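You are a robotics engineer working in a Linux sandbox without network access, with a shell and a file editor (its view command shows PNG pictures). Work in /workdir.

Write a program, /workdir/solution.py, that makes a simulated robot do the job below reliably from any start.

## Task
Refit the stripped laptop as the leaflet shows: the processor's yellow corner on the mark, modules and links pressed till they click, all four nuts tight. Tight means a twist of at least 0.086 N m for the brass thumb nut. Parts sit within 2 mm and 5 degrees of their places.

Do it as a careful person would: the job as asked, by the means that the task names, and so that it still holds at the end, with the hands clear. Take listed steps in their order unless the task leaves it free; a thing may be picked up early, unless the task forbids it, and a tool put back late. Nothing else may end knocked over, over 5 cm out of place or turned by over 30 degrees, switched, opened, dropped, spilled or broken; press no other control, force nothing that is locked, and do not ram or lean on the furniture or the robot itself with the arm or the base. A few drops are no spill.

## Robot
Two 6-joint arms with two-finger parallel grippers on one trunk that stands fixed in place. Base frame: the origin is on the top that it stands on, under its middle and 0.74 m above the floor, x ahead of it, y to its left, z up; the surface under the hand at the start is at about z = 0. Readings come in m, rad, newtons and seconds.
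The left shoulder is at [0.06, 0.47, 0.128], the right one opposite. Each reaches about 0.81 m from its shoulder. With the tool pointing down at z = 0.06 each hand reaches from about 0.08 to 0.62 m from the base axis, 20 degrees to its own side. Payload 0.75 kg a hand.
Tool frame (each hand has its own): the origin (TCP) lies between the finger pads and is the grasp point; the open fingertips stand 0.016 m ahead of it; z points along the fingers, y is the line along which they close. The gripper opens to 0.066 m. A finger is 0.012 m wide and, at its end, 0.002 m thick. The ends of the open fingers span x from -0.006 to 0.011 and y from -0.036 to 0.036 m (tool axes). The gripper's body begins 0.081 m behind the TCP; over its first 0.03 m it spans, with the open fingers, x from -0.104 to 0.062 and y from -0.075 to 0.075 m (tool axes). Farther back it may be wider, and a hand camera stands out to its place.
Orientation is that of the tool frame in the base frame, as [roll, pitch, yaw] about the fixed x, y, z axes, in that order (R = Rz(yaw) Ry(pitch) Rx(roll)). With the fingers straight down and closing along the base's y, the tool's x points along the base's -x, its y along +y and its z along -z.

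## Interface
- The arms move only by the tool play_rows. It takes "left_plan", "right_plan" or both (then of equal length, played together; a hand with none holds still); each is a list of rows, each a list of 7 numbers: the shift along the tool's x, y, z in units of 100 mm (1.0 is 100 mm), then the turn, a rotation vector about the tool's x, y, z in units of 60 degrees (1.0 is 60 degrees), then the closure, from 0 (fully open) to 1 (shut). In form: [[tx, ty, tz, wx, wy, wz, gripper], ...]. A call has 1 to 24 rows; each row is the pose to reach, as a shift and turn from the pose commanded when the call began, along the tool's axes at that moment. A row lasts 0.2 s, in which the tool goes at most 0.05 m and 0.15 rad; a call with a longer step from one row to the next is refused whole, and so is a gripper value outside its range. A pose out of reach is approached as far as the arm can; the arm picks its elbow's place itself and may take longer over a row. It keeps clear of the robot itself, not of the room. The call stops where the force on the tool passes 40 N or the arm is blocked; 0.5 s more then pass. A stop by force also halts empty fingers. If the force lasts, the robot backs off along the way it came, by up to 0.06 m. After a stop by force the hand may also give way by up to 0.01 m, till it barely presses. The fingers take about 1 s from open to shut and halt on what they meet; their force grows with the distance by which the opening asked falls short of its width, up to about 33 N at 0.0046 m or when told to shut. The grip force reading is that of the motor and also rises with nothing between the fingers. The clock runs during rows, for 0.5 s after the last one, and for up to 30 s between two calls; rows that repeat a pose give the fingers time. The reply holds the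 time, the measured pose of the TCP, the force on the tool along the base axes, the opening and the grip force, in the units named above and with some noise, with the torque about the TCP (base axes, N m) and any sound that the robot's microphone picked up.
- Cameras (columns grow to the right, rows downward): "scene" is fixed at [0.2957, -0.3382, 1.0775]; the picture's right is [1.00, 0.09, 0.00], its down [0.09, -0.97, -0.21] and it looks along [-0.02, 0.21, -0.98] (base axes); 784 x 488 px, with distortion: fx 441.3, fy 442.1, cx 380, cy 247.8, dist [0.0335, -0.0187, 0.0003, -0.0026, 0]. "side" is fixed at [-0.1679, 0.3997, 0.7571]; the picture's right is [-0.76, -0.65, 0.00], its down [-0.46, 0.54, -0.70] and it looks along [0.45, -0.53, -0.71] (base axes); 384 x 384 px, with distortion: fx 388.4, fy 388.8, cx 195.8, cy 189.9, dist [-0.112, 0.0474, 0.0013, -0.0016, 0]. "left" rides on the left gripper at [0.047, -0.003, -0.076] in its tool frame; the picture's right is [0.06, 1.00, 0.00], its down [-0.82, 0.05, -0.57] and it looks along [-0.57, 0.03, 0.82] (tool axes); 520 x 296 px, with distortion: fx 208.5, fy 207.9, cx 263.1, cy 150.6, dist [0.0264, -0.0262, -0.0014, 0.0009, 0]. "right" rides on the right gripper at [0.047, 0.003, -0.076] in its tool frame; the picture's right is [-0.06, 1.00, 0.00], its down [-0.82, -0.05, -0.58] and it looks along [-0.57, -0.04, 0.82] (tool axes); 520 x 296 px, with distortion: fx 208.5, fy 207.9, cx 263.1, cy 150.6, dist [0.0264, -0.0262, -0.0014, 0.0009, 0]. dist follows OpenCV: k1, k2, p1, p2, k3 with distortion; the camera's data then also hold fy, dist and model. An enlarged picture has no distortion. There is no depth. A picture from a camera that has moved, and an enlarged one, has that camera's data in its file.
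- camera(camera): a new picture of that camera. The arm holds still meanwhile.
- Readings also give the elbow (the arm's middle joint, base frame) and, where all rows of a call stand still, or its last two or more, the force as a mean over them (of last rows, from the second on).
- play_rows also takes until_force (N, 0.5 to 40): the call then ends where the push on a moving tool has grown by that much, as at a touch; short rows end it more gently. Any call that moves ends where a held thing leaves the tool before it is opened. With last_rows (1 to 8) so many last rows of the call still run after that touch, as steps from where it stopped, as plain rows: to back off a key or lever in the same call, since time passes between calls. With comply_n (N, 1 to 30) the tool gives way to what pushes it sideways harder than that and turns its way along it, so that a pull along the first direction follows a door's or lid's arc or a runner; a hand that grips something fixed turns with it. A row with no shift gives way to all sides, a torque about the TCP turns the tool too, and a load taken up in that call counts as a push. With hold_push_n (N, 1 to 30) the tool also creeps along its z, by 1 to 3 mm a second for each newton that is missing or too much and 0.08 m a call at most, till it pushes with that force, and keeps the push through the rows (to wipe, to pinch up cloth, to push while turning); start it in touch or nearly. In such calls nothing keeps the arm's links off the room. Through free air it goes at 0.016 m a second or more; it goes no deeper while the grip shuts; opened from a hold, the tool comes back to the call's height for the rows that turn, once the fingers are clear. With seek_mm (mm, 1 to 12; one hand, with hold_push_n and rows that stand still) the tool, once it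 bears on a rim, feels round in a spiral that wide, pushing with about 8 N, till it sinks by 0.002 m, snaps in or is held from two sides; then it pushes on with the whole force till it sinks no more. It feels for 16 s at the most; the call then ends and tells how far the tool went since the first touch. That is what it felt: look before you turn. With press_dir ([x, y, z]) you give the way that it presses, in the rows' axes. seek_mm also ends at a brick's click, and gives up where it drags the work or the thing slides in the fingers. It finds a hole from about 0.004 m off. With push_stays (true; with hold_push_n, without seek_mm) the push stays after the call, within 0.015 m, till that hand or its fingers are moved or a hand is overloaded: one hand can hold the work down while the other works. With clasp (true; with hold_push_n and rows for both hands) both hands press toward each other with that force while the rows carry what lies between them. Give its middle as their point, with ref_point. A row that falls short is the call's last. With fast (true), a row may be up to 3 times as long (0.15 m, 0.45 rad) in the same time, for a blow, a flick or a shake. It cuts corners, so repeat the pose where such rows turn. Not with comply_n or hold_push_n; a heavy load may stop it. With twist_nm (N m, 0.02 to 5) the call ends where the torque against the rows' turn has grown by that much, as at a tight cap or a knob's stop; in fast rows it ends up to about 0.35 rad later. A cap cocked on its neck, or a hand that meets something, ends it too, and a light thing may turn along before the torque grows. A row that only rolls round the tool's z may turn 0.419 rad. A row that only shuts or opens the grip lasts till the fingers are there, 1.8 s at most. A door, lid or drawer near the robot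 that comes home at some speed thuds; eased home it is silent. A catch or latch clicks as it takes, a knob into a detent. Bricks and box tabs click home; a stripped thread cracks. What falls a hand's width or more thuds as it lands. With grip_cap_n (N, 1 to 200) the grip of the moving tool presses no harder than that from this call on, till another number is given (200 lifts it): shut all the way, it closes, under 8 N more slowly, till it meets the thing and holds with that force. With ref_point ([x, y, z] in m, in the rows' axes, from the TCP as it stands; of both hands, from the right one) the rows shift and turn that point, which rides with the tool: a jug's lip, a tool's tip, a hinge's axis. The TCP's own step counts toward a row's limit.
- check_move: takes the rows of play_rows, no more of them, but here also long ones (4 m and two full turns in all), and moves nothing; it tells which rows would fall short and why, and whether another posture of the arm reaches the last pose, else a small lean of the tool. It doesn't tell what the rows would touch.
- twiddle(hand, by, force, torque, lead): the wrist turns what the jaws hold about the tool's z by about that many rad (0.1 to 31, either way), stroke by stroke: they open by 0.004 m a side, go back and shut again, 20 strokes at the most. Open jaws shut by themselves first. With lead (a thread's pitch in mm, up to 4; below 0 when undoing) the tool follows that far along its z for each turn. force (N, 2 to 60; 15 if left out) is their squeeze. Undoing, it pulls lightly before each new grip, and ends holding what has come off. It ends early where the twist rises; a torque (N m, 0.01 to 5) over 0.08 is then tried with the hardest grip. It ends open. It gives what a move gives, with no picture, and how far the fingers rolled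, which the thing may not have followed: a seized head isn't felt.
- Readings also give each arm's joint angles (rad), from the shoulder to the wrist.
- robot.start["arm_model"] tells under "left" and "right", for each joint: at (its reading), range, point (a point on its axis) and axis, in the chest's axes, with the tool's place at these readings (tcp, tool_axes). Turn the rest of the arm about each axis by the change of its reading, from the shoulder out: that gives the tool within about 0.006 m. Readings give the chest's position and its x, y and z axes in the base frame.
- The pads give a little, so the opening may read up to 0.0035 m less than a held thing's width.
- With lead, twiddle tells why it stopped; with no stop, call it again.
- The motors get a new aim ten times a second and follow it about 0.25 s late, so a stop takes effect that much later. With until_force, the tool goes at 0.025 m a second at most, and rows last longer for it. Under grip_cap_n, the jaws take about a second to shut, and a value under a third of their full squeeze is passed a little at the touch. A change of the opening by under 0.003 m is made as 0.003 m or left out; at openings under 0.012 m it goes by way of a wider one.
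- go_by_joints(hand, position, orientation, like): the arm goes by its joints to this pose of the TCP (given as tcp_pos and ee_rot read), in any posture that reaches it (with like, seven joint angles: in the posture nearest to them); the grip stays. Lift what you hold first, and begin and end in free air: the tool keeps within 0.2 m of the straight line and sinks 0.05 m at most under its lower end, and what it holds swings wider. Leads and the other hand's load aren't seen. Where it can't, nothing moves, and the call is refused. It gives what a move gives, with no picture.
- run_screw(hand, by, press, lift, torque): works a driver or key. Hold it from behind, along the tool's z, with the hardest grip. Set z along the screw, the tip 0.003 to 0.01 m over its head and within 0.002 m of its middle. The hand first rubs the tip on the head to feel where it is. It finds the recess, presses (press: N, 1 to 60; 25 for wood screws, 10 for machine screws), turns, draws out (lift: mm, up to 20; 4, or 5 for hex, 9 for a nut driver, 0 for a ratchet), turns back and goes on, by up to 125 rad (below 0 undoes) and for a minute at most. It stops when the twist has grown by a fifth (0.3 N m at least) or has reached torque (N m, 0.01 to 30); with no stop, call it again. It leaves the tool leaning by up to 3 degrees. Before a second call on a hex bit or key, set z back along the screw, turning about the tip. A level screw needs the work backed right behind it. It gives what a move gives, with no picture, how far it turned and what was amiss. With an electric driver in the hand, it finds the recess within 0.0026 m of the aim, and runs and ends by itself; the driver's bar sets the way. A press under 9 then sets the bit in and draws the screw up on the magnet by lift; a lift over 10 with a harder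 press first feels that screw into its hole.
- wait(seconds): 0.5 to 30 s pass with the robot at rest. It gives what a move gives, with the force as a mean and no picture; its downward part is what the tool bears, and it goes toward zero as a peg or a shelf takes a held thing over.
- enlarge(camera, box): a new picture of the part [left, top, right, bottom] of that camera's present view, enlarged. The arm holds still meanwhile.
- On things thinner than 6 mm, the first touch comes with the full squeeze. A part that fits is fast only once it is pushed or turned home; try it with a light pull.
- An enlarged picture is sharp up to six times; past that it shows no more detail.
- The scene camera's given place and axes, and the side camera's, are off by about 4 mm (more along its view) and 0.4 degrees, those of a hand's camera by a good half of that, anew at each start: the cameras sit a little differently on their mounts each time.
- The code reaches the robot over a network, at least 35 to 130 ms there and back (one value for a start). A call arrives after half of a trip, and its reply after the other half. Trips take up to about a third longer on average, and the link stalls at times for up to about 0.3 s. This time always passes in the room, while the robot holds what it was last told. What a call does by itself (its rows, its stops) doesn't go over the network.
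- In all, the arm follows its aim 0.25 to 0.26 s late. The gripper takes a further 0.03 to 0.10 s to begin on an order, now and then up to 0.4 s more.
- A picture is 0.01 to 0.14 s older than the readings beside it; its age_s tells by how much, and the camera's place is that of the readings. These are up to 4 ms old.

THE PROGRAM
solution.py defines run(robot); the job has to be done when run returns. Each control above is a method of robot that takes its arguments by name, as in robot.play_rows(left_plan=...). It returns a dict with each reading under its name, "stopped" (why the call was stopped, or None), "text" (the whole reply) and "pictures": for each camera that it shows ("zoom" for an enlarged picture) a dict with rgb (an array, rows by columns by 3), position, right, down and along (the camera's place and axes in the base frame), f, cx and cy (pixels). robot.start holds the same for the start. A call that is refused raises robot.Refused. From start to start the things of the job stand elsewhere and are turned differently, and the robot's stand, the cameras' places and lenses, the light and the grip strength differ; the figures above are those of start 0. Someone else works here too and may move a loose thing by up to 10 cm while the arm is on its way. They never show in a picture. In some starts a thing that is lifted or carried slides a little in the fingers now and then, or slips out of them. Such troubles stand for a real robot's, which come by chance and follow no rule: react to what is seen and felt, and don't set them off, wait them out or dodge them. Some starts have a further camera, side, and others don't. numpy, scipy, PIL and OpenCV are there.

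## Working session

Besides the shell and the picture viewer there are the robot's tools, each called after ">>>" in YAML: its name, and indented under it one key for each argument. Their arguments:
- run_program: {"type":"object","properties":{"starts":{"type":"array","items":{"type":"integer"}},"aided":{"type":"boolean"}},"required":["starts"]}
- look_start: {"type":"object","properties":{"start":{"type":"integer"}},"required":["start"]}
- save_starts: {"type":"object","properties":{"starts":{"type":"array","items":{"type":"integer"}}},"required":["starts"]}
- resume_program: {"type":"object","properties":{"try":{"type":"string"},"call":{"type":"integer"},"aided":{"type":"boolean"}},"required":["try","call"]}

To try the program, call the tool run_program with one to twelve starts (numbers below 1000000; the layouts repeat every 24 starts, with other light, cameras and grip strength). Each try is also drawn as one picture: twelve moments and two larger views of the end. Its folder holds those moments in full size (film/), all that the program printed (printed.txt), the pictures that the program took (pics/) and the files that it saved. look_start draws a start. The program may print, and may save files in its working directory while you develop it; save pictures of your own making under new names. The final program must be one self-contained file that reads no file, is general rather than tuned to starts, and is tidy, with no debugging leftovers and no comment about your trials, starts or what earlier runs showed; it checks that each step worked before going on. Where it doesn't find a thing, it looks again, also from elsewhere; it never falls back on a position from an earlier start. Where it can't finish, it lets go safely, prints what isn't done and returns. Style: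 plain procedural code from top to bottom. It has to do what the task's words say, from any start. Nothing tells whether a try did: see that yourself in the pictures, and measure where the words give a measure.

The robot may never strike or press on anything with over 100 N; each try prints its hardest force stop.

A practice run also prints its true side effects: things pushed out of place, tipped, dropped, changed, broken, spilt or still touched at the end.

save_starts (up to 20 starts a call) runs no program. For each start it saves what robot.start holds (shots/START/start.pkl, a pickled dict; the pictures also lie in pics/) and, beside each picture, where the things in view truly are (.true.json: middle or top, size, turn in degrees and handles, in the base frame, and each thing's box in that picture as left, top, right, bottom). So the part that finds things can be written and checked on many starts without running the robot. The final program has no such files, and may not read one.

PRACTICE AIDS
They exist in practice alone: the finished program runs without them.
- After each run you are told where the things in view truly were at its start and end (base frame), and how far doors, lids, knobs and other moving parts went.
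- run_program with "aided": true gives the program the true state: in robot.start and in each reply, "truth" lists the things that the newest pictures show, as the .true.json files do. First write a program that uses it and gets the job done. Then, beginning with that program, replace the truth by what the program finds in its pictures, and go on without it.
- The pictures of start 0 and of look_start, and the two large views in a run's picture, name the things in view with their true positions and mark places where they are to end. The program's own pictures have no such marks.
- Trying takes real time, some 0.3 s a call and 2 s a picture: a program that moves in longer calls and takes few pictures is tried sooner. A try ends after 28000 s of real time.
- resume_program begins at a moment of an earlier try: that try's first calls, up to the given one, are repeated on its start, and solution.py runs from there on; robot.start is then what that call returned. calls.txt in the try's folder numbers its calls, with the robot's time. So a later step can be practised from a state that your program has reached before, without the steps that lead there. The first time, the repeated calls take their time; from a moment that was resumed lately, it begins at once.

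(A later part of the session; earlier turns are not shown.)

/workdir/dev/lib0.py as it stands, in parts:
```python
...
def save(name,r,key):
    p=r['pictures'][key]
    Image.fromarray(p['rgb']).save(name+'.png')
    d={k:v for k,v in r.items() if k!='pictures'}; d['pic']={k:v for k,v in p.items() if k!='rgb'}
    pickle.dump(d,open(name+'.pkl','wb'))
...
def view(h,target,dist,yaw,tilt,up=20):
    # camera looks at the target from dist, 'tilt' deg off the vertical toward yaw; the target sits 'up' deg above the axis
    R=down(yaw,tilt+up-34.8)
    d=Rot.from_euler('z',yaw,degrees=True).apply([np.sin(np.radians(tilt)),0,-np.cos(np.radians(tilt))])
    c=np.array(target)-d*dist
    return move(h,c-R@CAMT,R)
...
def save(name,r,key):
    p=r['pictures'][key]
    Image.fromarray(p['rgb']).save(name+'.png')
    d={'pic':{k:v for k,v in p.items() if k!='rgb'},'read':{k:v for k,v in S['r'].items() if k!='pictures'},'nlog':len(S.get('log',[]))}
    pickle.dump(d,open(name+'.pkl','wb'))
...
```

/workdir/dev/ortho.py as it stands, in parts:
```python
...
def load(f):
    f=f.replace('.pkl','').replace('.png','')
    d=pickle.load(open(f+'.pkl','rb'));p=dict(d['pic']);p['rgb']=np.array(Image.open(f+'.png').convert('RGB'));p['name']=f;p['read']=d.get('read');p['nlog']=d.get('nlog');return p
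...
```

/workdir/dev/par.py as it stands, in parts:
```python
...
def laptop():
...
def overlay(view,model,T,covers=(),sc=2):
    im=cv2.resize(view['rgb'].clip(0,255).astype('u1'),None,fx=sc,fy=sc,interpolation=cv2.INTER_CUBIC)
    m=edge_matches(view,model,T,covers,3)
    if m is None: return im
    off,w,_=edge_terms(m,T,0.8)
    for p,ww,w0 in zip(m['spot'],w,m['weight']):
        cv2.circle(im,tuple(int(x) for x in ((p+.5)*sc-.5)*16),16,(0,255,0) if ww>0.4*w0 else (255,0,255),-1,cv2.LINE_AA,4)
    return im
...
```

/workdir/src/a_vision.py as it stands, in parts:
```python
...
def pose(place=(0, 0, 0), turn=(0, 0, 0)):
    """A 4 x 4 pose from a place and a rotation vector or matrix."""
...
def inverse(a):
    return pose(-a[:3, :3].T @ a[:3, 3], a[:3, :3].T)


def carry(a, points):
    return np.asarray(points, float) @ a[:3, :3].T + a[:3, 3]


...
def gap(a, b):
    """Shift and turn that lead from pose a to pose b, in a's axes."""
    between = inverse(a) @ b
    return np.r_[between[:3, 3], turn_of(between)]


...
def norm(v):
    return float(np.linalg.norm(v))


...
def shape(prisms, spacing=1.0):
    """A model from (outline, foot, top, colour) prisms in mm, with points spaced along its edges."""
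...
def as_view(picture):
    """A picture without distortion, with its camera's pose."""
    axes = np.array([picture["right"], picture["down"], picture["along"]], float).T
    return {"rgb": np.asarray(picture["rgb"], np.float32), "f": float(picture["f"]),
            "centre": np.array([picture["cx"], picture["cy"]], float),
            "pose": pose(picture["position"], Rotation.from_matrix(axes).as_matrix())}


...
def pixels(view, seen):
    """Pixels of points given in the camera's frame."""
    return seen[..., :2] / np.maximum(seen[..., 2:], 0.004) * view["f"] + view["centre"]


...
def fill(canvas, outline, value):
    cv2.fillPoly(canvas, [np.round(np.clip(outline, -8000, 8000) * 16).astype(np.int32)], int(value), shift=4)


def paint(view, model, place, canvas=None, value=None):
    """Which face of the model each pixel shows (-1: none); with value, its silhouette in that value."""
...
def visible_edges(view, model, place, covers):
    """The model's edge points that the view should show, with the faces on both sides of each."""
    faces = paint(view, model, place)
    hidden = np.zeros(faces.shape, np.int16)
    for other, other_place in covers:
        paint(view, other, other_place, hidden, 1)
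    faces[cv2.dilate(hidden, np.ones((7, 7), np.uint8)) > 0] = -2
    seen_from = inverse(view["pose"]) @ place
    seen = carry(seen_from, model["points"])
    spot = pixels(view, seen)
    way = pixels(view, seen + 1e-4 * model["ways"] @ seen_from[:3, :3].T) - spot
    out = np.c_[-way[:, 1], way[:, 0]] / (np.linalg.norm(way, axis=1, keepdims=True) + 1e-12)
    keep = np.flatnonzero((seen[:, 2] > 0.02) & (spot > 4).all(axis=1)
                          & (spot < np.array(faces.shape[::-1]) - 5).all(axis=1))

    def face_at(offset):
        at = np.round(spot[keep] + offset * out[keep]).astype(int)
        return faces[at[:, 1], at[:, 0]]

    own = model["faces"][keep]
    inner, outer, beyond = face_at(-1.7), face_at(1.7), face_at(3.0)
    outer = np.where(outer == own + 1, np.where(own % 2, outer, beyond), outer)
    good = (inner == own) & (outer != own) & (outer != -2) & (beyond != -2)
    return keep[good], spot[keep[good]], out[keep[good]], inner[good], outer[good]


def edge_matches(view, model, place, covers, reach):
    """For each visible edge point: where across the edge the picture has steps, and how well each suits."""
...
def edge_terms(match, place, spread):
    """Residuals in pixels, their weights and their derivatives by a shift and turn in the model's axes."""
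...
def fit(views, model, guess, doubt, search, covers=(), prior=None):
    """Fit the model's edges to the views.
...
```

View /tmp/a.png

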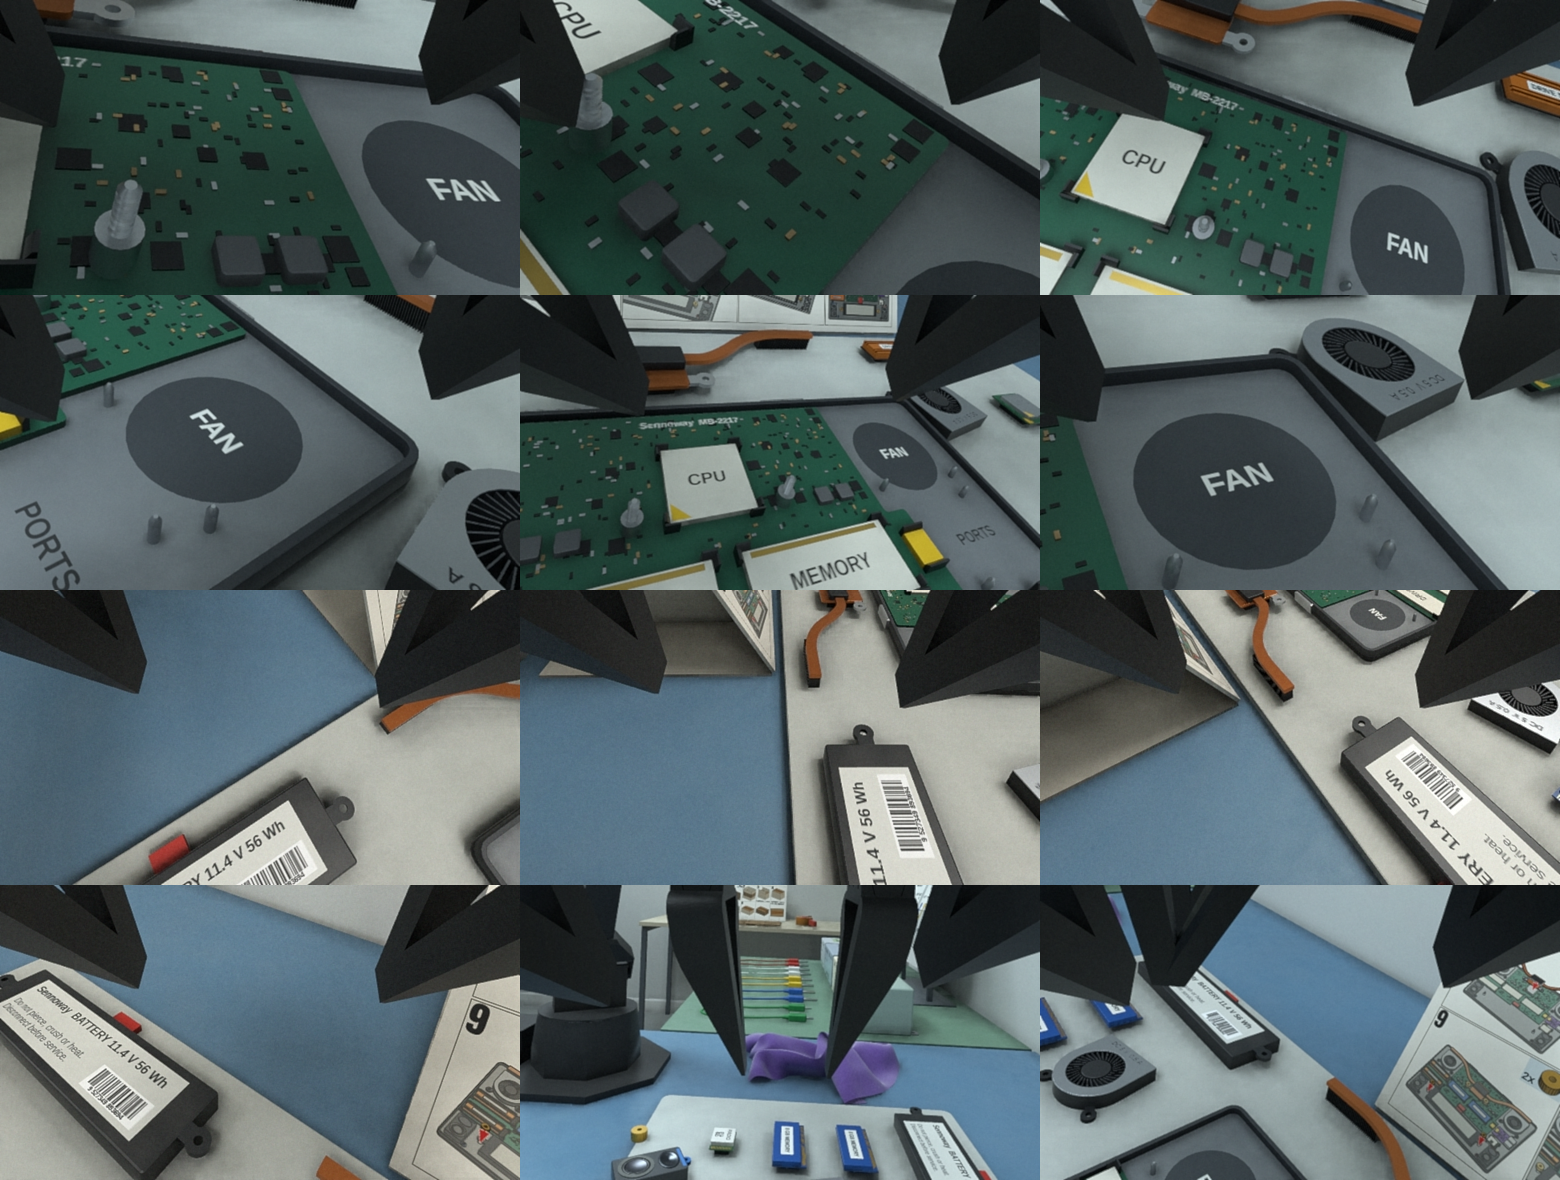

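View /tmp/b.png

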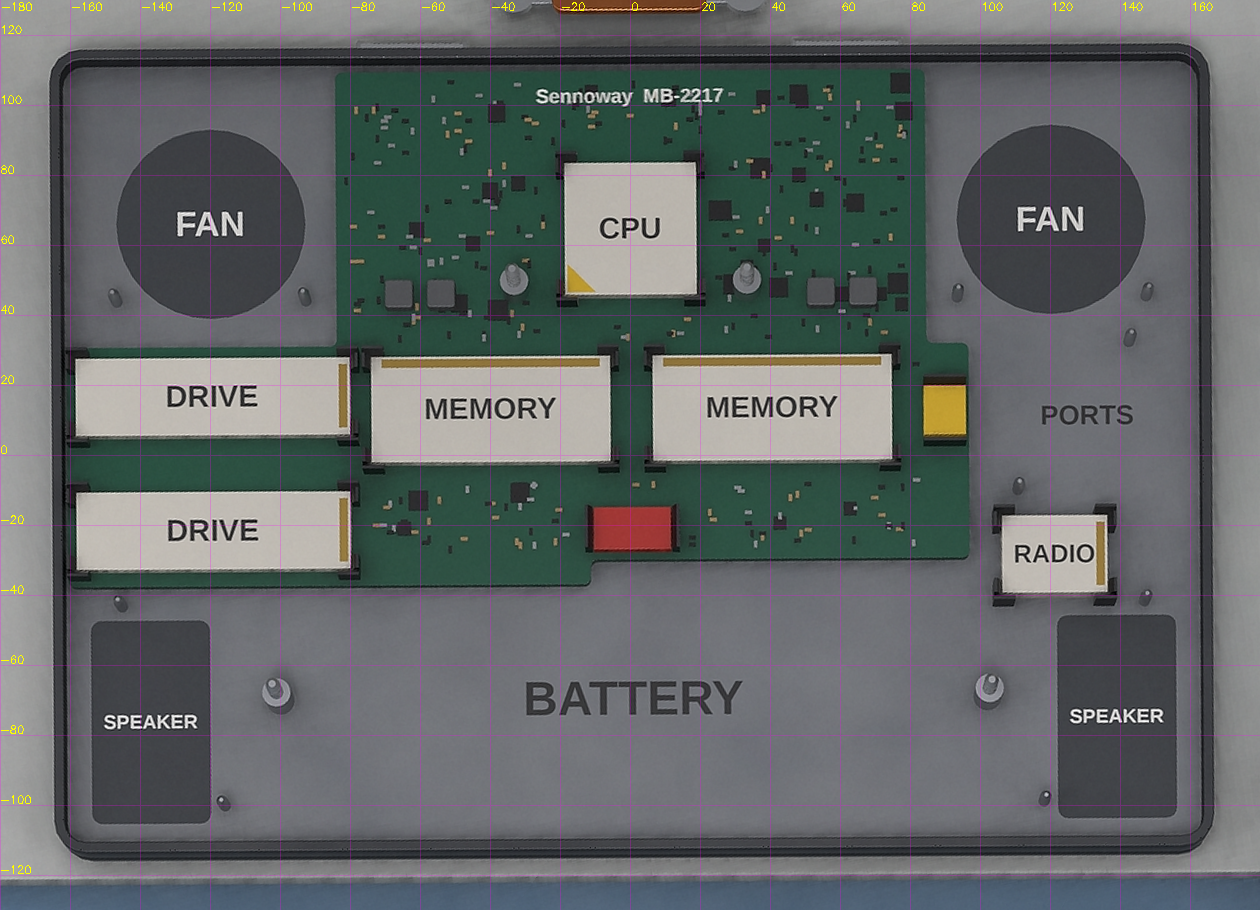

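```bash
cd /workdir && python3 - <<'EOF'
import re
s=open('src/a_vision.py').read()
s=s.replace('''    for other, other_place in covers:
        paint(view, other, other_place, hidden, 1)
''','''    for other, other_place in covers:
        paint(view, other, other_place, hidden, 1)
    for points in view.get("blind", ()):
        fill(hidden, cv2.convexHull(pixels(view, points).astype(np.float32))[:, 0], 1)
''')
open('src/a_vision.py','w').write(s)
EOF
cat > dev/t8.py <<'EOF'
from ba import *
import pickle,time
exec(open('lib0.py').read().split('def save')[0].split('def rd')[0])
def tool(p,h): return pose(p['read'][h+'_tcp_pos'],Rotation.from_euler('xyz',p['read'][h+'_ee_rot']).as_matrix())
H=np.array([[-4,-1,17.5],[9,-1,17.5],[9,3,17.5],[-4,3,17.5],[-22,-1,-35],[22,-1,-35],[23,26,-22],[27,29,-36],[-22,26,-35],[30,-1,-60],[30,40,-60],[-22,-1,-60],[-22,40,-60]])*1e-3
def wview(p,h):
    v=as_view(p);C=inverse(tool(p,h))@v['pose'];op=p['read'][h+'_opening']
    v['blind']=[carry(inverse(C),(H+[0,op/2,0])*[1,s,1]) for s in(-1,1)];v['C']=C
    return v
if __name__=='__main__':
  m=shape(laptop(),2.0);out=[]
  for st,sh in((2,0),(8,-0.05),(0,-0.1)):
    L=pose([0.305,-0.041+sh,0],[0,0,-np.pi/2]);log=pickle.load(open(f'/workdir/runs/008_start{st}/log.pkl','rb'))
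    for h in('left','right'):
        ims=[]
        for k in range(22):
            try: p=load(f'/workdir/runs/008_start{st}/{h}{k:02d}w')
            except Exception as e: continue
            v=wview(p,h);best=None
            # search over camera rotations
            for a in(-4,0,4):
                for b in(-4,0,4):
                    G=v['pose']@pose(turn=np.radians([a,b,0]))@inverse(v['pose'])@L
                    r=fit([v],m,G,[.02,.02,.02,.1,.1,.1],0.016)
                    if best is None or r[1]>best[1]: best=r
                    if best[1]>0.8:break
                if best[1]>0.8:break
            Ct=L@inverse(best[0])@v['pose'];e=gap(v['pose'],Ct)
            out.append(dict(st=st,h=h,k=k,true=Ct,read=v['pose'],C=v['C'],share=best[1],info=best[2],L=L,log=log[p['nlog']-1]))
            print(st,h,k,round(best[1],2),((Ct[:3,3]-v['pose'][:3,3])*1e3).round(1),np.degrees(v['pose'][:3,:3]@e[3:]).round(2))
            ims.append(overlay(v,m,best[0],sc=1))
        if st==2 and h=='right': Image.fromarray(np.vstack([np.hstack(ims[i:i+3]) for i in range(0,12,3)])).save('/tmp/a.png')
  pickle.dump(out,open('wrist.pkl','wb'))
EOF
cd dev && time python3 t8.py
```

```text
2 left 0 0.66 [-1.7 -6.  -4.9] [ 0.79 -1.15 -3.09]
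2 left 1 0.79 [ 3.3 -3.4 -6.3] [ 0.18 -1.54 -2.92]
2 left 2 0.74 [ 0.5  2.2 -6.8] [ 0.78 -1.1  -3.14]
2 left 3 0.74 [ 0.4 -6.5 -5.1] [ 0.97 -0.82 -3.1 ]
2 left 4 0.76 [ 1.9 -5.2 -5.5] [ 0.02 -2.15 -2.7 ]
2 left 5 0.63 [ 4.7  1.4 -5.7] [ 0.64 -1.18 -3.16]
2 left 6 0.7 [ 1.  -3.4 -6.3] [-0.27 -0.58 -3.27]
2 left 7 0.72 [ 1.8  1.8 -6.9] [ 0.31 -1.26 -3.04]
2 left 8 0.66 [ 0.2 -5.9 -5.3] [ 0.73 -0.93 -3.31]
2 left 9 0.76 [-2.8  1.6 -7.6] [ 0.27 -1.89 -2.91]
2 left 10 0.8 [ 3.8 -3.5 -5.9] [ 0.25 -0.29 -3.08]
2 left 11 0.78 [-0.8  2.3 -7.9] [-0.12 -1.67 -2.93]
2 left 12 0.79 [ 3.6 -1.2 -7.4] [-0.27 -0.51 -2.87]
2 left 13 0.76 [ 3.1 -2.5 -5.8] [ 0.42 -1.77 -3.1 ]
2 left 14 0.77 [-0.2 -5.4 -4. ] [-0.05 -1.79 -2.81]
2 left 15 0.75 [ 2.5 -3.8 -6.4] [ 0.16 -1.19 -2.76]
2 left 16 0.76 [ 3.2 -2.9 -6.2] [ 0.13 -0.5  -2.8 ]
2 left 17 0.67 [-1.6 -5.1 -5.3] [-0.   -1.28 -3.08]
2 left 18 0.69 [-0.5 -4.2 -6.2] [-0.19 -1.   -3.19]
2 left 19 0.66 [ 0.4 -5.2 -4.7] [ 0.02 -1.98 -2.87]
2 left 20 0.73 [ 4.8 -0.3 -5.5] [ 0.76 -1.6  -3.1 ]
2 left 21 0.73 [ 1.8 -5.7 -5.2] [ 0.14 -1.8  -2.73]
2 right 0 0.9 [-2.3  7.3  0.4] [ 0.83  4.59 -2.96]
2 right 1 0.73 [-8.5  8.3 -1.1] [ 2.95  1.4  -3.83]
2 right 2 0.64 [-7.4  7.6 -0.5] [ 3.24  2.35 -3.15]
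2 right 3 0.71 [-4.7  9.5  2. ] [ 3.68  1.54 -2.4 ]
2 right 4 0.65 [-5.9  9.2 -0.5] [ 2.77  1.62 -2.82]
2 right 5 0.83 [ -8.7   9.7 -16.1] [ 0.16  2.58 -3.99]
2 right 6 0.67 [-4.8  2.2  2.6] [ 3.69  0.72 -2.74]
2 right 7 0.73 [-3.7  3.2 -1.5] [ 3.09  0.93 -2.88]
2 right 8 0.61 [35.5 -5.3 39. ] [ 5.08 11.88 -2.53]
2 right 9 0.55 [ 32.8 -16.8  39.1] [ 6.74 11.32 -2.17]
2 right 10 0.75 [-10.    4.7  -1.8] [ 2.59  1.63 -3.72]
2 right 11 0.7 [-9.7  0.6  4.2] [ 3.67  0.99 -3.39]
2 right 12 0.71 [-9.9  0.7  4. ] [ 3.64  0.95 -3.38]
2 right 13 0.7 [-9.3  1.9  4.5] [ 3.5   1.08 -3.45]
2 right 14 0.72 [-1.5  1.5 -1.2] [ 3.45  0.41 -2.9 ]
2 right 15 0.62 [ -3.7 -41.6   0.8] [11.63  1.34 -2.42]
2 right 16 0.73 [ 1.5 -2.7  2.7] [ 3.28  2.19 -3.46]
2 right 17 0.71 [-4.9  8.2  2.7] [ 3.38  1.99 -3.85]
2 right 18 0.77 [-7.8  9.2 -0. ] [ 1.89  1.34 -3.9 ]
2 right 19 0.67 [-9.7  8.4  3.1] [ 2.48  2.52 -4.27]
2 right 20 0.8 [-10.6   6.2  -1.3] [ 2.8   1.24 -4.15]
2 right 21 0.7 [-5.6  8.8  2. ] [ 2.92  1.94 -4.02]
8 left 0 0.67 [ 5.4 17.6  1.8] [-2.4   1.58 -1.17]
8 left 1 0.73 [6.5 4.3 1.4] [ 0.09  1.76 -1.  ]
8 left 2 0.67 [3.9 6.1 2.7] [ 0.86  1.2  -1.  ]
8 left 3 0.73 [5.  5.9 2.7] [ 0.6   1.53 -0.61]
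8 left 4 0.73 [4.5 5.8 1.8] [ 0.8   1.13 -0.43]
8 left 5 0.73 [6.3 5.9 1. ] [ 0.57  1.4  -0.72]
8 left 6 0.75 [5.6 6.1 2.1] [ 0.82  1.43 -0.53]
8 left 7 0.7 [5.2 5.6 3. ] [ 0.84  1.41 -0.56]
8 left 8 0.72 [6.2 4.5 0.6] [ 0.06  1.59 -0.88]
8 left 9 0.66 [3.9 6.2 2.4] [ 1.05  1.37 -0.57]
8 left 10 0.75 [7.2 5.7 2.6] [ 0.72  1.64 -0.73]
8 left 11 0.77 [7.4 5.1 2.2] [ 0.69  1.57 -0.81]
8 left 12 0.64 [4.5 5.7 2. ] [ 0.43  1.28 -0.47]
8 left 13 0.72 [7.2 4.7 0.9] [ 0.35  1.62 -0.85]
8 left 14 0.75 [8.5 4.3 4. ] [ 0.74  2.08 -0.72]
8 left 15 0.75 [4.3 6.1 3.3] [ 0.53  1.61 -0.74]
8 left 16 0.76 [7.2 4.9 1.6] [ 0.61  1.6  -0.75]
8 left 17 0.62 [ 6.   3.9 -0.2] [-0.1   1.63 -0.92]
8 left 18 0.71 [3.4 4.7 2.5] [ 1.08  1.65 -0.65]
8 left 19 0.73 [ 5.8  3.9 -0.7] [-0.5   1.56 -0.98]
8 left 20 0.75 [7.6 5.5 2.2] [ 0.68  1.67 -0.78]
8 left 21 0.77 [2.7 5.7 3.4] [ 0.45  1.24 -1.11]
8 right 0 0.59 [ 3.9  3.2 -3.5] [-2.   -3.27  4.95]
8 right 1 0.72 [-0.5  3.7 -7. ] [-2.3  -3.29  4.81]
8 right 2 0.71 [ 0.   6.9 -2.3] [-1.71 -3.21  3.36]
8 right 3 0.63 [-0.7  3.9 -7.8] [-1.56 -4.33  3.63]
8 right 4 0.66 [ 0.2  2.6 -7.7] [-1.94 -3.33  3.87]
8 right 5 0.75 [ -2.9   6.9 -10.7] [-2.88 -3.86  3.41]
8 right 6 0.68 [-2.4  5.5 -6.3] [-1.29 -3.57  3.38]
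8 right 7 0.72 [-0.6  4.9 -8.7] [-2.92 -3.08  3.91]
8 right 8 0.71 [ 1.8  6.6 -2.6] [-2.31 -3.42  4.46]
8 right 9 0.65 [ 2.5  5.7 -4.2] [-1.93 -4.1   5.18]
8 right 10 0.66 [ -5.3   8.1 -11.4] [-2.43 -4.5   2.68]
8 right 11 0.81 [-2.2  8.3 -0.2] [-1.41 -3.3   4.  ]
8 right 12 0.75 [ 2.3  7.7 -1.1] [-2.34 -2.83  5.12]
8 right 13 0.75 [ 2.1  6.4 -1.2] [-2.41 -3.07  4.84]
8 right 14 0.76 [-0.2  7.9 -1.6] [-1.6  -3.52  4.12]
8 right 15 0.7 [ 3.7  4.5 -2.9] [-2.6  -3.16  5.43]
8 right 16 0.68 [ 2.5  6.  -3.4] [-2.05 -3.27  4.17]
8 right 17 0.69 [ 2.7  6.4 -1.8] [-1.52 -3.42  4.6 ]
8 right 18 0.78 [-0.2  7.7 -0.7] [-1.36 -3.35  4.03]
8 right 19 0.62 [-1.2  7.8 -0.1] [-2.21 -2.9   4.23]
8 right 20 0.8 [-0.7  7.2 -2. ] [-1.32 -3.59  3.61]
8 right 21 0.73 [ 0.6  3.3 -7.3] [-1.93 -3.07  4.22]
0 left 0 0.76 [1.5 3.4 1.4] [-1.66  2.78  2.68]
0 left 1 0.76 [2.9 1.9 3.8] [-1.13  2.3   2.46]
0 left 2 0.64 [1.7 4.7 1.2] [-1.53  2.27  2.11]
0 left 3 0.7 [3.5 2.  3.8] [-1.78  2.48  2.9 ]
0 left 4 0.69 [2.8 3.1 2.6] [-2.19  2.28  2.76]
0 left 5 0.7 [2.3 2.9 2.9] [-1.69  2.84  2.69]
0 left 6 0.75 [3.4 2.2 3.1] [-1.16  2.45  2.51]
0 left 7 0.72 [3.  1.3 4.2] [-1.57  2.33  2.97]
0 left 8 0.65 [4.8 3.2 3.5] [-1.89  2.79  2.04]
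0 left 9 0.65 [4.  0.4 5.6] [-1.    2.28  2.36]
0 left 10 0.61 [2.4 2.7 2.8] [-1.74  2.04  2.42]
0 left 11 0.73 [2.2 1.8 3.4] [-1.63  2.11  2.91]
0 left 12 0.66 [3.2 4.  1.8] [-1.7   2.11  1.92]
0 left 13 0.78 [3.4 2.6 2.2] [-1.4   2.17  2.11]
0 left 14 0.76 [1.6 3.  1.5] [-1.62  2.62  2.84]
0 left 15 0.76 [1.8 2.2 3.6] [-1.37  2.51  2.88]
0 left 16 0.69 [2.8 2.5 3.5] [-1.86  2.56  2.42]
0 left 17 0.68 [2.2 4.9 2.2] [-1.53  2.23  2.36]
0 right 0 0.8 [-2.6  1.4  0.8] [ 0.61  0.36 -0.29]
0 right 1 0.6 [-2.1 -0.2 -0. ] [ 0.36  0.3  -0.44]
0 right 2 0.67 [ 0.7  1.  -1.1] [ 0.89  0.58 -0.1 ]
0 right 3 0.67 [-0.6  1.4 -0.1] [ 0.19  0.92 -0.36]
0 right 4 0.6 [1.3 0.4 0.4] [ 0.85  0.19 -0.27]
0 right 5 0.64 [0.7 0.1 0.2] [ 1.07  0.25 -0.4 ]
0 right 6 0.65 [-2.7  5.   2. ] [-0.25 -0.41 -0.19]
0 right 7 0.72 [0.5 0.2 0.2] [ 0.48  1.13 -0.11]
0 right 8 0.73 [-1.7 -1.7 -1.5] [ 1.01  0.41 -0.12]
0 right 9 0.7 [2.  1.5 3.1] [ 0.46  0.89 -0.32]
0 right 10 0.7 [-0.  -0.7 -1.2] [ 0.82  0.66 -0.27]
0 right 11 0.71 [-2.8 -0.6 -0.4] [ 0.76  0.27 -0.08]
0 right 12 0.7 [-0.5 -0.2 -0.9] [ 1.25 -0.21 -0.46]
0 right 13 0.64 [-2.  -0.8 -1. ] [ 0.7   0.34 -0.28]
0 right 14 0.67 [-0.3  0.1  0.1] [ 0.66  0.31 -0.46]
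0 right 15 0.65 [-1.2  1.9 -0.4] [-0.05  0.96 -0.42]
0 right 16 0.73 [-1.8  1.4  1.2] [ 0.63  0.09 -0.37]
0 right 17 0.63 [-0.8  2.7 -0.6] [ 0.14  1.05 -0.53]
0 right 18 0.64 [-0.8  0.2 -1.2] [ 0.43  0.63 -0.47]
0 right 19 0.67 [-1.7  0.7 -0.5] [ 0.44  0.34 -0.4 ]
0 right 20 0.71 [-2.8  1.9 -0.4] [ 0.08  0.57 -0.44]
0 right 21 0.67 [-0.5  0.2  0.4] [ 0.88  0.48 -0.48]
real	2m38.306s
user	2m38.284s
sys	0m0.148s
```

View /tmp/a.png

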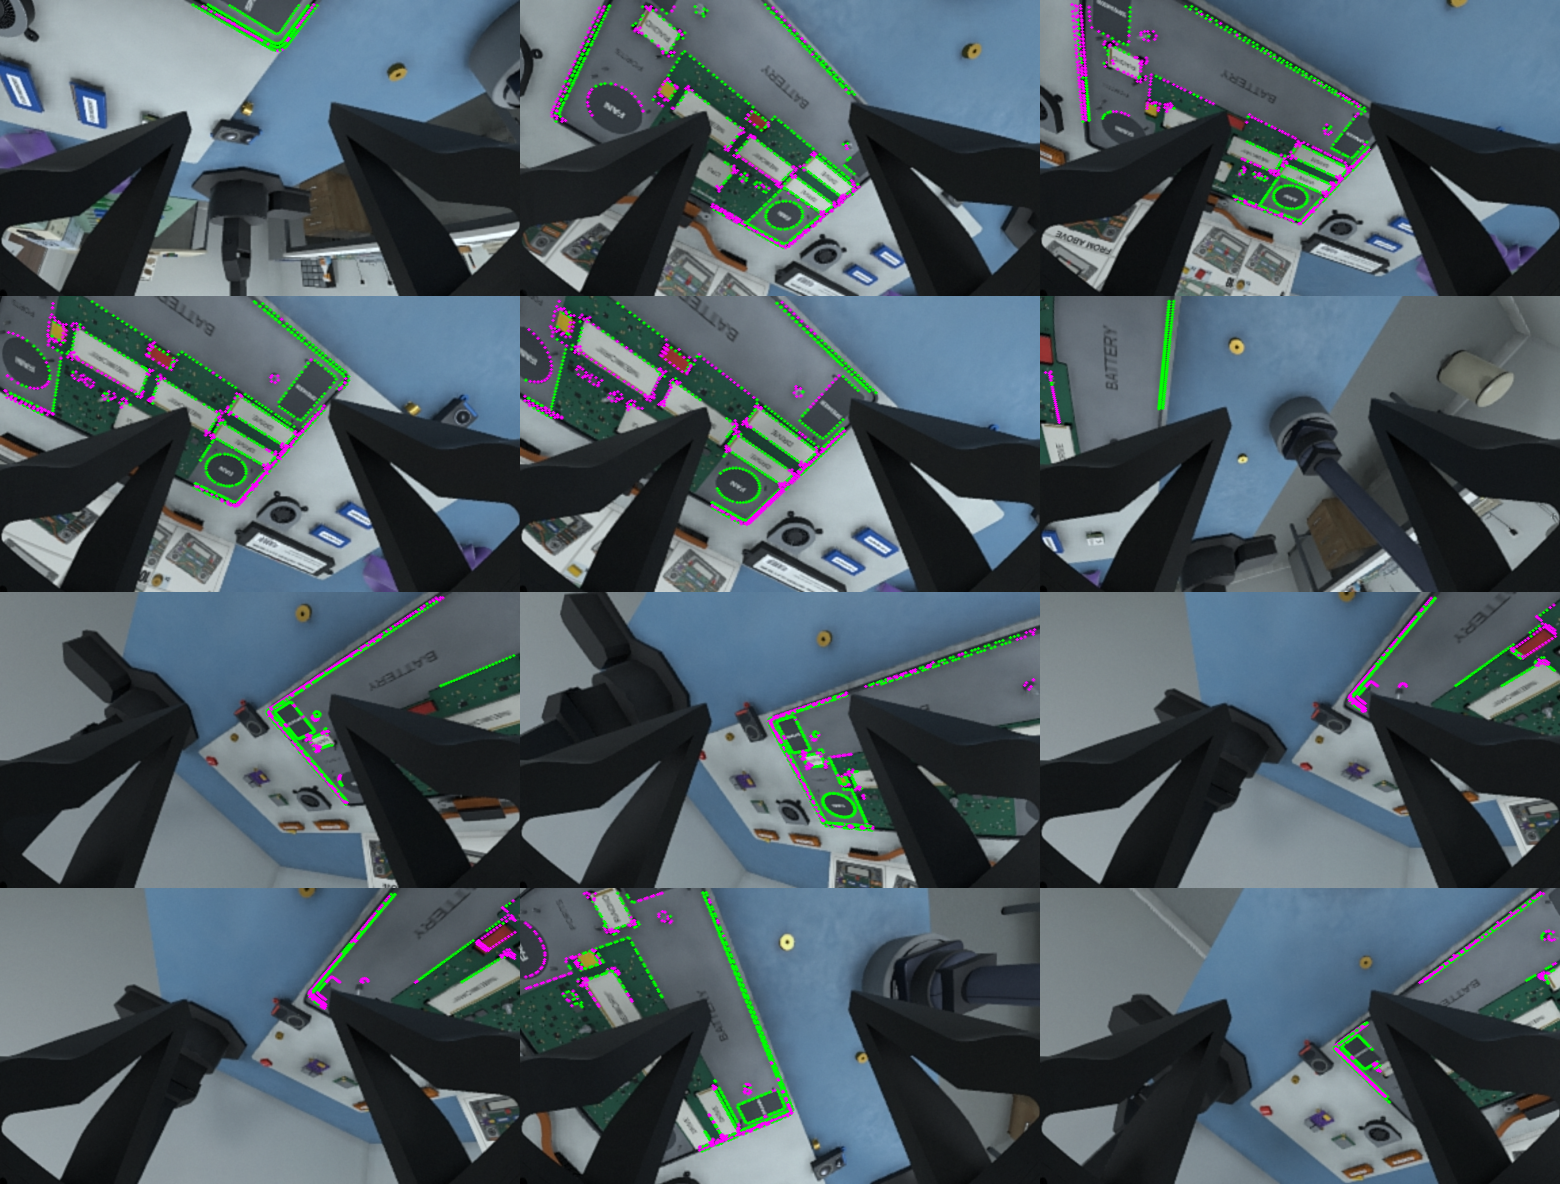

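```bash
cd /workdir/dev && cat > t9.py <<'EOF'
from t8 import *
m=shape(laptop(),2.0);out=pickle.load(open('wrist.pkl','rb'))
def refine(views,Ts,reach=4):
    # joint: intrinsics (df/f, dcx, dcy, k1) + pose per view
    th=np.zeros(4)
    for it in range(3):
        vs=[dict(v,f=v['f']*(1+th[0]),centre=v['centre']+th[1:3]*v['f']) for v in views]
        ms=[edge_matches(v,m,T,(),reach) for v,T in zip(vs,Ts)]
        for sp in(3,2,1.4,1,.8,.8):
            A=np.diag(np.array([.05,.05,.05,1e-6])**-2.);b=np.zeros(4);keep=[];rs=[]
            for v0,x,T in zip(views,ms,Ts):
                if x is None: keep.append(None);continue
                x['view']=dict(v0,f=v0['f']*(1+th[0]),centre=v0['centre']+th[1:3]*v0['f'])
                off,w,J=edge_terms(x,T,sp);w=w/sp**2
                n=(x['spot']-v0['centre'])/v0['f'];o=x['out']*v0['f']
                Jt=np.c_[(n*o).sum(1),o[:,0],o[:,1],(n*o).sum(1)*(n**2).sum(1)]
                C=J.T@(J*w[:,None])+np.diag(np.array([.02]*3+[.1]*3)**-2.);c=J.T@(off*w);B=Jt.T@(J*w[:,None]);Ci=np.linalg.inv(C)
                A+=Jt.T@(Jt*w[:,None])-B@Ci@B.T;b+=Jt.T@(off*w)-B@Ci@c;keep.append((Ci,B,c));rs.append((off,w*sp**2))
            d=np.linalg.solve(A,b);th+=d
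            for i,k in enumerate(keep):
                if k: e=k[0]@(k[2]-k[1].T@d);Ts[i]=Ts[i]@pose(e[:3],e[3:])
    o=np.concatenate([r[0] for r in rs]);w=np.concatenate([r[1] for r in rs])
    return th,np.sqrt((o**2*w).sum()/w.sum()),w.mean()
for st in(2,8,0):
    for h in('left','right'):
        L=[o for o in out if o['st']==st and o['h']==h and np.linalg.norm(o['true'][:3,3]-o['read'][:3,3])<0.016]
        for suf in('w',''):
            views=[wview(load(f'/workdir/runs/008_start{st}/{h}{o["k"]:02d}{suf}'),h) for o in L]
            Ts=[o['read']@inverse(o['true'])@o['L'] for o in L]
            th,rms,w=refine(views,Ts);print(st,h,suf,len(L),round(views[0]['f'],1),views[0]['centre'].round(1),th.round(4),rms.round(3),w.round(3))
EOF
time python3 t9.py
```

```text
2 left w 22 208.5 [263.1 150.6] [ 0.0042 -0.0044  0.0009 -0.    ] 0.298 0.469
2 left  22 416.6 [260.7 300. ] [-0.0051 -0.001  -0.0071  0.    ] 0.208 0.53
2 right w 18 208.5 [263.1 150.6] [ 0.0018 -0.0098 -0.0039 -0.    ] 0.329 0.467
2 right  18 416.6 [260.7 300. ] [-0.0008 -0.0012 -0.004  -0.    ] 0.256 0.438
8 left w 21 208.5 [263.1 150.6] [ 0.0061 -0.0054  0.0038 -0.    ] 0.299 0.465
8 left  21 416.6 [260.7 300. ] [-0.0009 -0.0011 -0.0047 -0.    ] 0.226 0.514
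8 right w 22 208.5 [263.1 150.6] [ 0.0132 -0.0068  0.0057 -0.    ] 0.31 0.448
8 right  22 416.6 [260.7 300. ] [-0.0044 -0.0024 -0.0052 -0.    ] 0.245 0.506
0 left w 18 208.5 [263.1 150.6] [-0.0072 -0.0047 -0.0064 -0.    ] 0.3 0.455
0 left  18 416.6 [260.7 300. ] [-0.0003 -0.0013 -0.003   0.    ] 0.216 0.489
0 right w 22 208.5 [263.1 150.6] [ 0.0104 -0.0042  0.0115 -0.    ] 0.333 0.42
0 right  22 416.6 [260.7 300. ] [-0.0036 -0.001  -0.0048  0.    ] 0.279 0.432
real	0m17.511s
user	0m17.337s
sys	0m0.304s
```

```bash
cd /workdir/dev && cat > t10.py <<'EOF'
from t8 import *
out=pickle.load(open('wrist.pkl','rb'))
m=shape(laptop(),1.5)
G=[]
for o in out:
    v=wview(load(f'/workdir/runs/008_start{o["st"]}/{o["h"]}{o["k"]:02d}'),o['h']);v['centre']=v['centre']-0.5
    if np.linalg.norm(o['true'][:3,3]-o['read'][:3,3])>0.016: continue
    T=v['pose']@v['C'].T@np.zeros((4,4))+o['read']@inverse(o['true'])@o['L']
    T,sh,info=fit([v],m,T,[.01]*3+[.05]*3,0.003)
    if sh>0.5 and np.sqrt(np.diag(np.linalg.inv(info+1e-9*np.eye(6))))[3:].max()<0.004: G.append(dict(views=[v],T=T,prior=T,doubt=[.01]*3+[.05]*3,o=o))
print(len(G))
VAL.update(zfoot=16.0)
for it in range(4): ba(laptop,G,1.5,3,fixed=('zfoot',),show=it==3,sig=1.0,spread=.8)
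m=shape(laptop(),1.5)
ims=[overlay(g['views'][0],m,g['T'],sc=1) for g in G[::7][:12]]
Image.fromarray(np.vstack([np.hstack(ims[i:i+3]) for i in range(0,12,3)])).save('/tmp/a.png')
for g in G:
    T,sh,info=fit(g['views'],m,g['T'],[.01]*3+[.05]*3,0.001);g['o'].update(true=g['o']['L']@inverse(T)@g['views'][0]['pose'],info=info,share=sh,read=g['views'][0]['pose'],C=g['views'][0]['C'])
pickle.dump([g['o'] for g in G],open('wrist2.pkl','wb'));json.dump(VAL,open('val2.json','w'))
EOF
time python3 t10.py
```

```text
80
rms 0.209 max change 0.68
rms 0.211 max change 0.2
rms 0.211 max change 0.18
rms 0.212 max change 0.1
zp=18.42 zs=23.00? zr=20.92 zg=25.00? W=329.77 D=227.80 rim=2.83 Rc=8.52? Ri=5.78? fan_v=66.05 fan_r=26.93 spk_u=138.01 spk_v=-75.96 spk_w=33.99 spk_d=57.98 hs_u=32.97 hs_v=46.07 hs_r=4.02 hs_z=25.35 bs_u=100.98 bs_v=-69.97 bs_r=3.98 bs_z=25.42 ch_ua=54.00 ch_v=44.01 ch_w=7.75 ch_z=21.43 ch_ub=65.99 p_u1=84.10 p_v1=110.10 p_v2=30.15 p_u2=96.19 p_v3=-31.07 p_u3=-11.81 p_v4=-38.06 p_u4=-161.15 cpu_u=0.00 cpu_v=62.04 cpu_w=37.62 cpu_d=37.62 cpu_z=21.54 g_up=0.96 g_len=3.70 g_th=2.11 m1_u=-39.96 m1_v=11.04 m1_w=68.07 m1_d=30.11 m1_z=21.57 m2_u=40.02 m2_v=11.05 m2_w=68.09 m2_d=30.16 m2_z=21.57 d1_u=-118.98 d1_v=15.04 d1_w=78.09 d1_d=22.06 d1_z=21.55 d2_u=-118.98 d2_v=-22.97 d2_w=78.11 d2_d=22.06 d2_z=21.52 rad_u=120.02 rad_v=-30.95 rad_w=30.21 rad_d=22.12 rad_z=21.70 red_u=0.02 red_v=-22.96 red_w=22.30 red_d=12.09 red_z=21.74 yel_u=88.97 yel_v=11.05 yel_w=12.04 yel_d=16.39 yel_z=21.61 lg_up=1.11
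real	0m32.985s
user	0m40.034s
sys	0m0.272s
```

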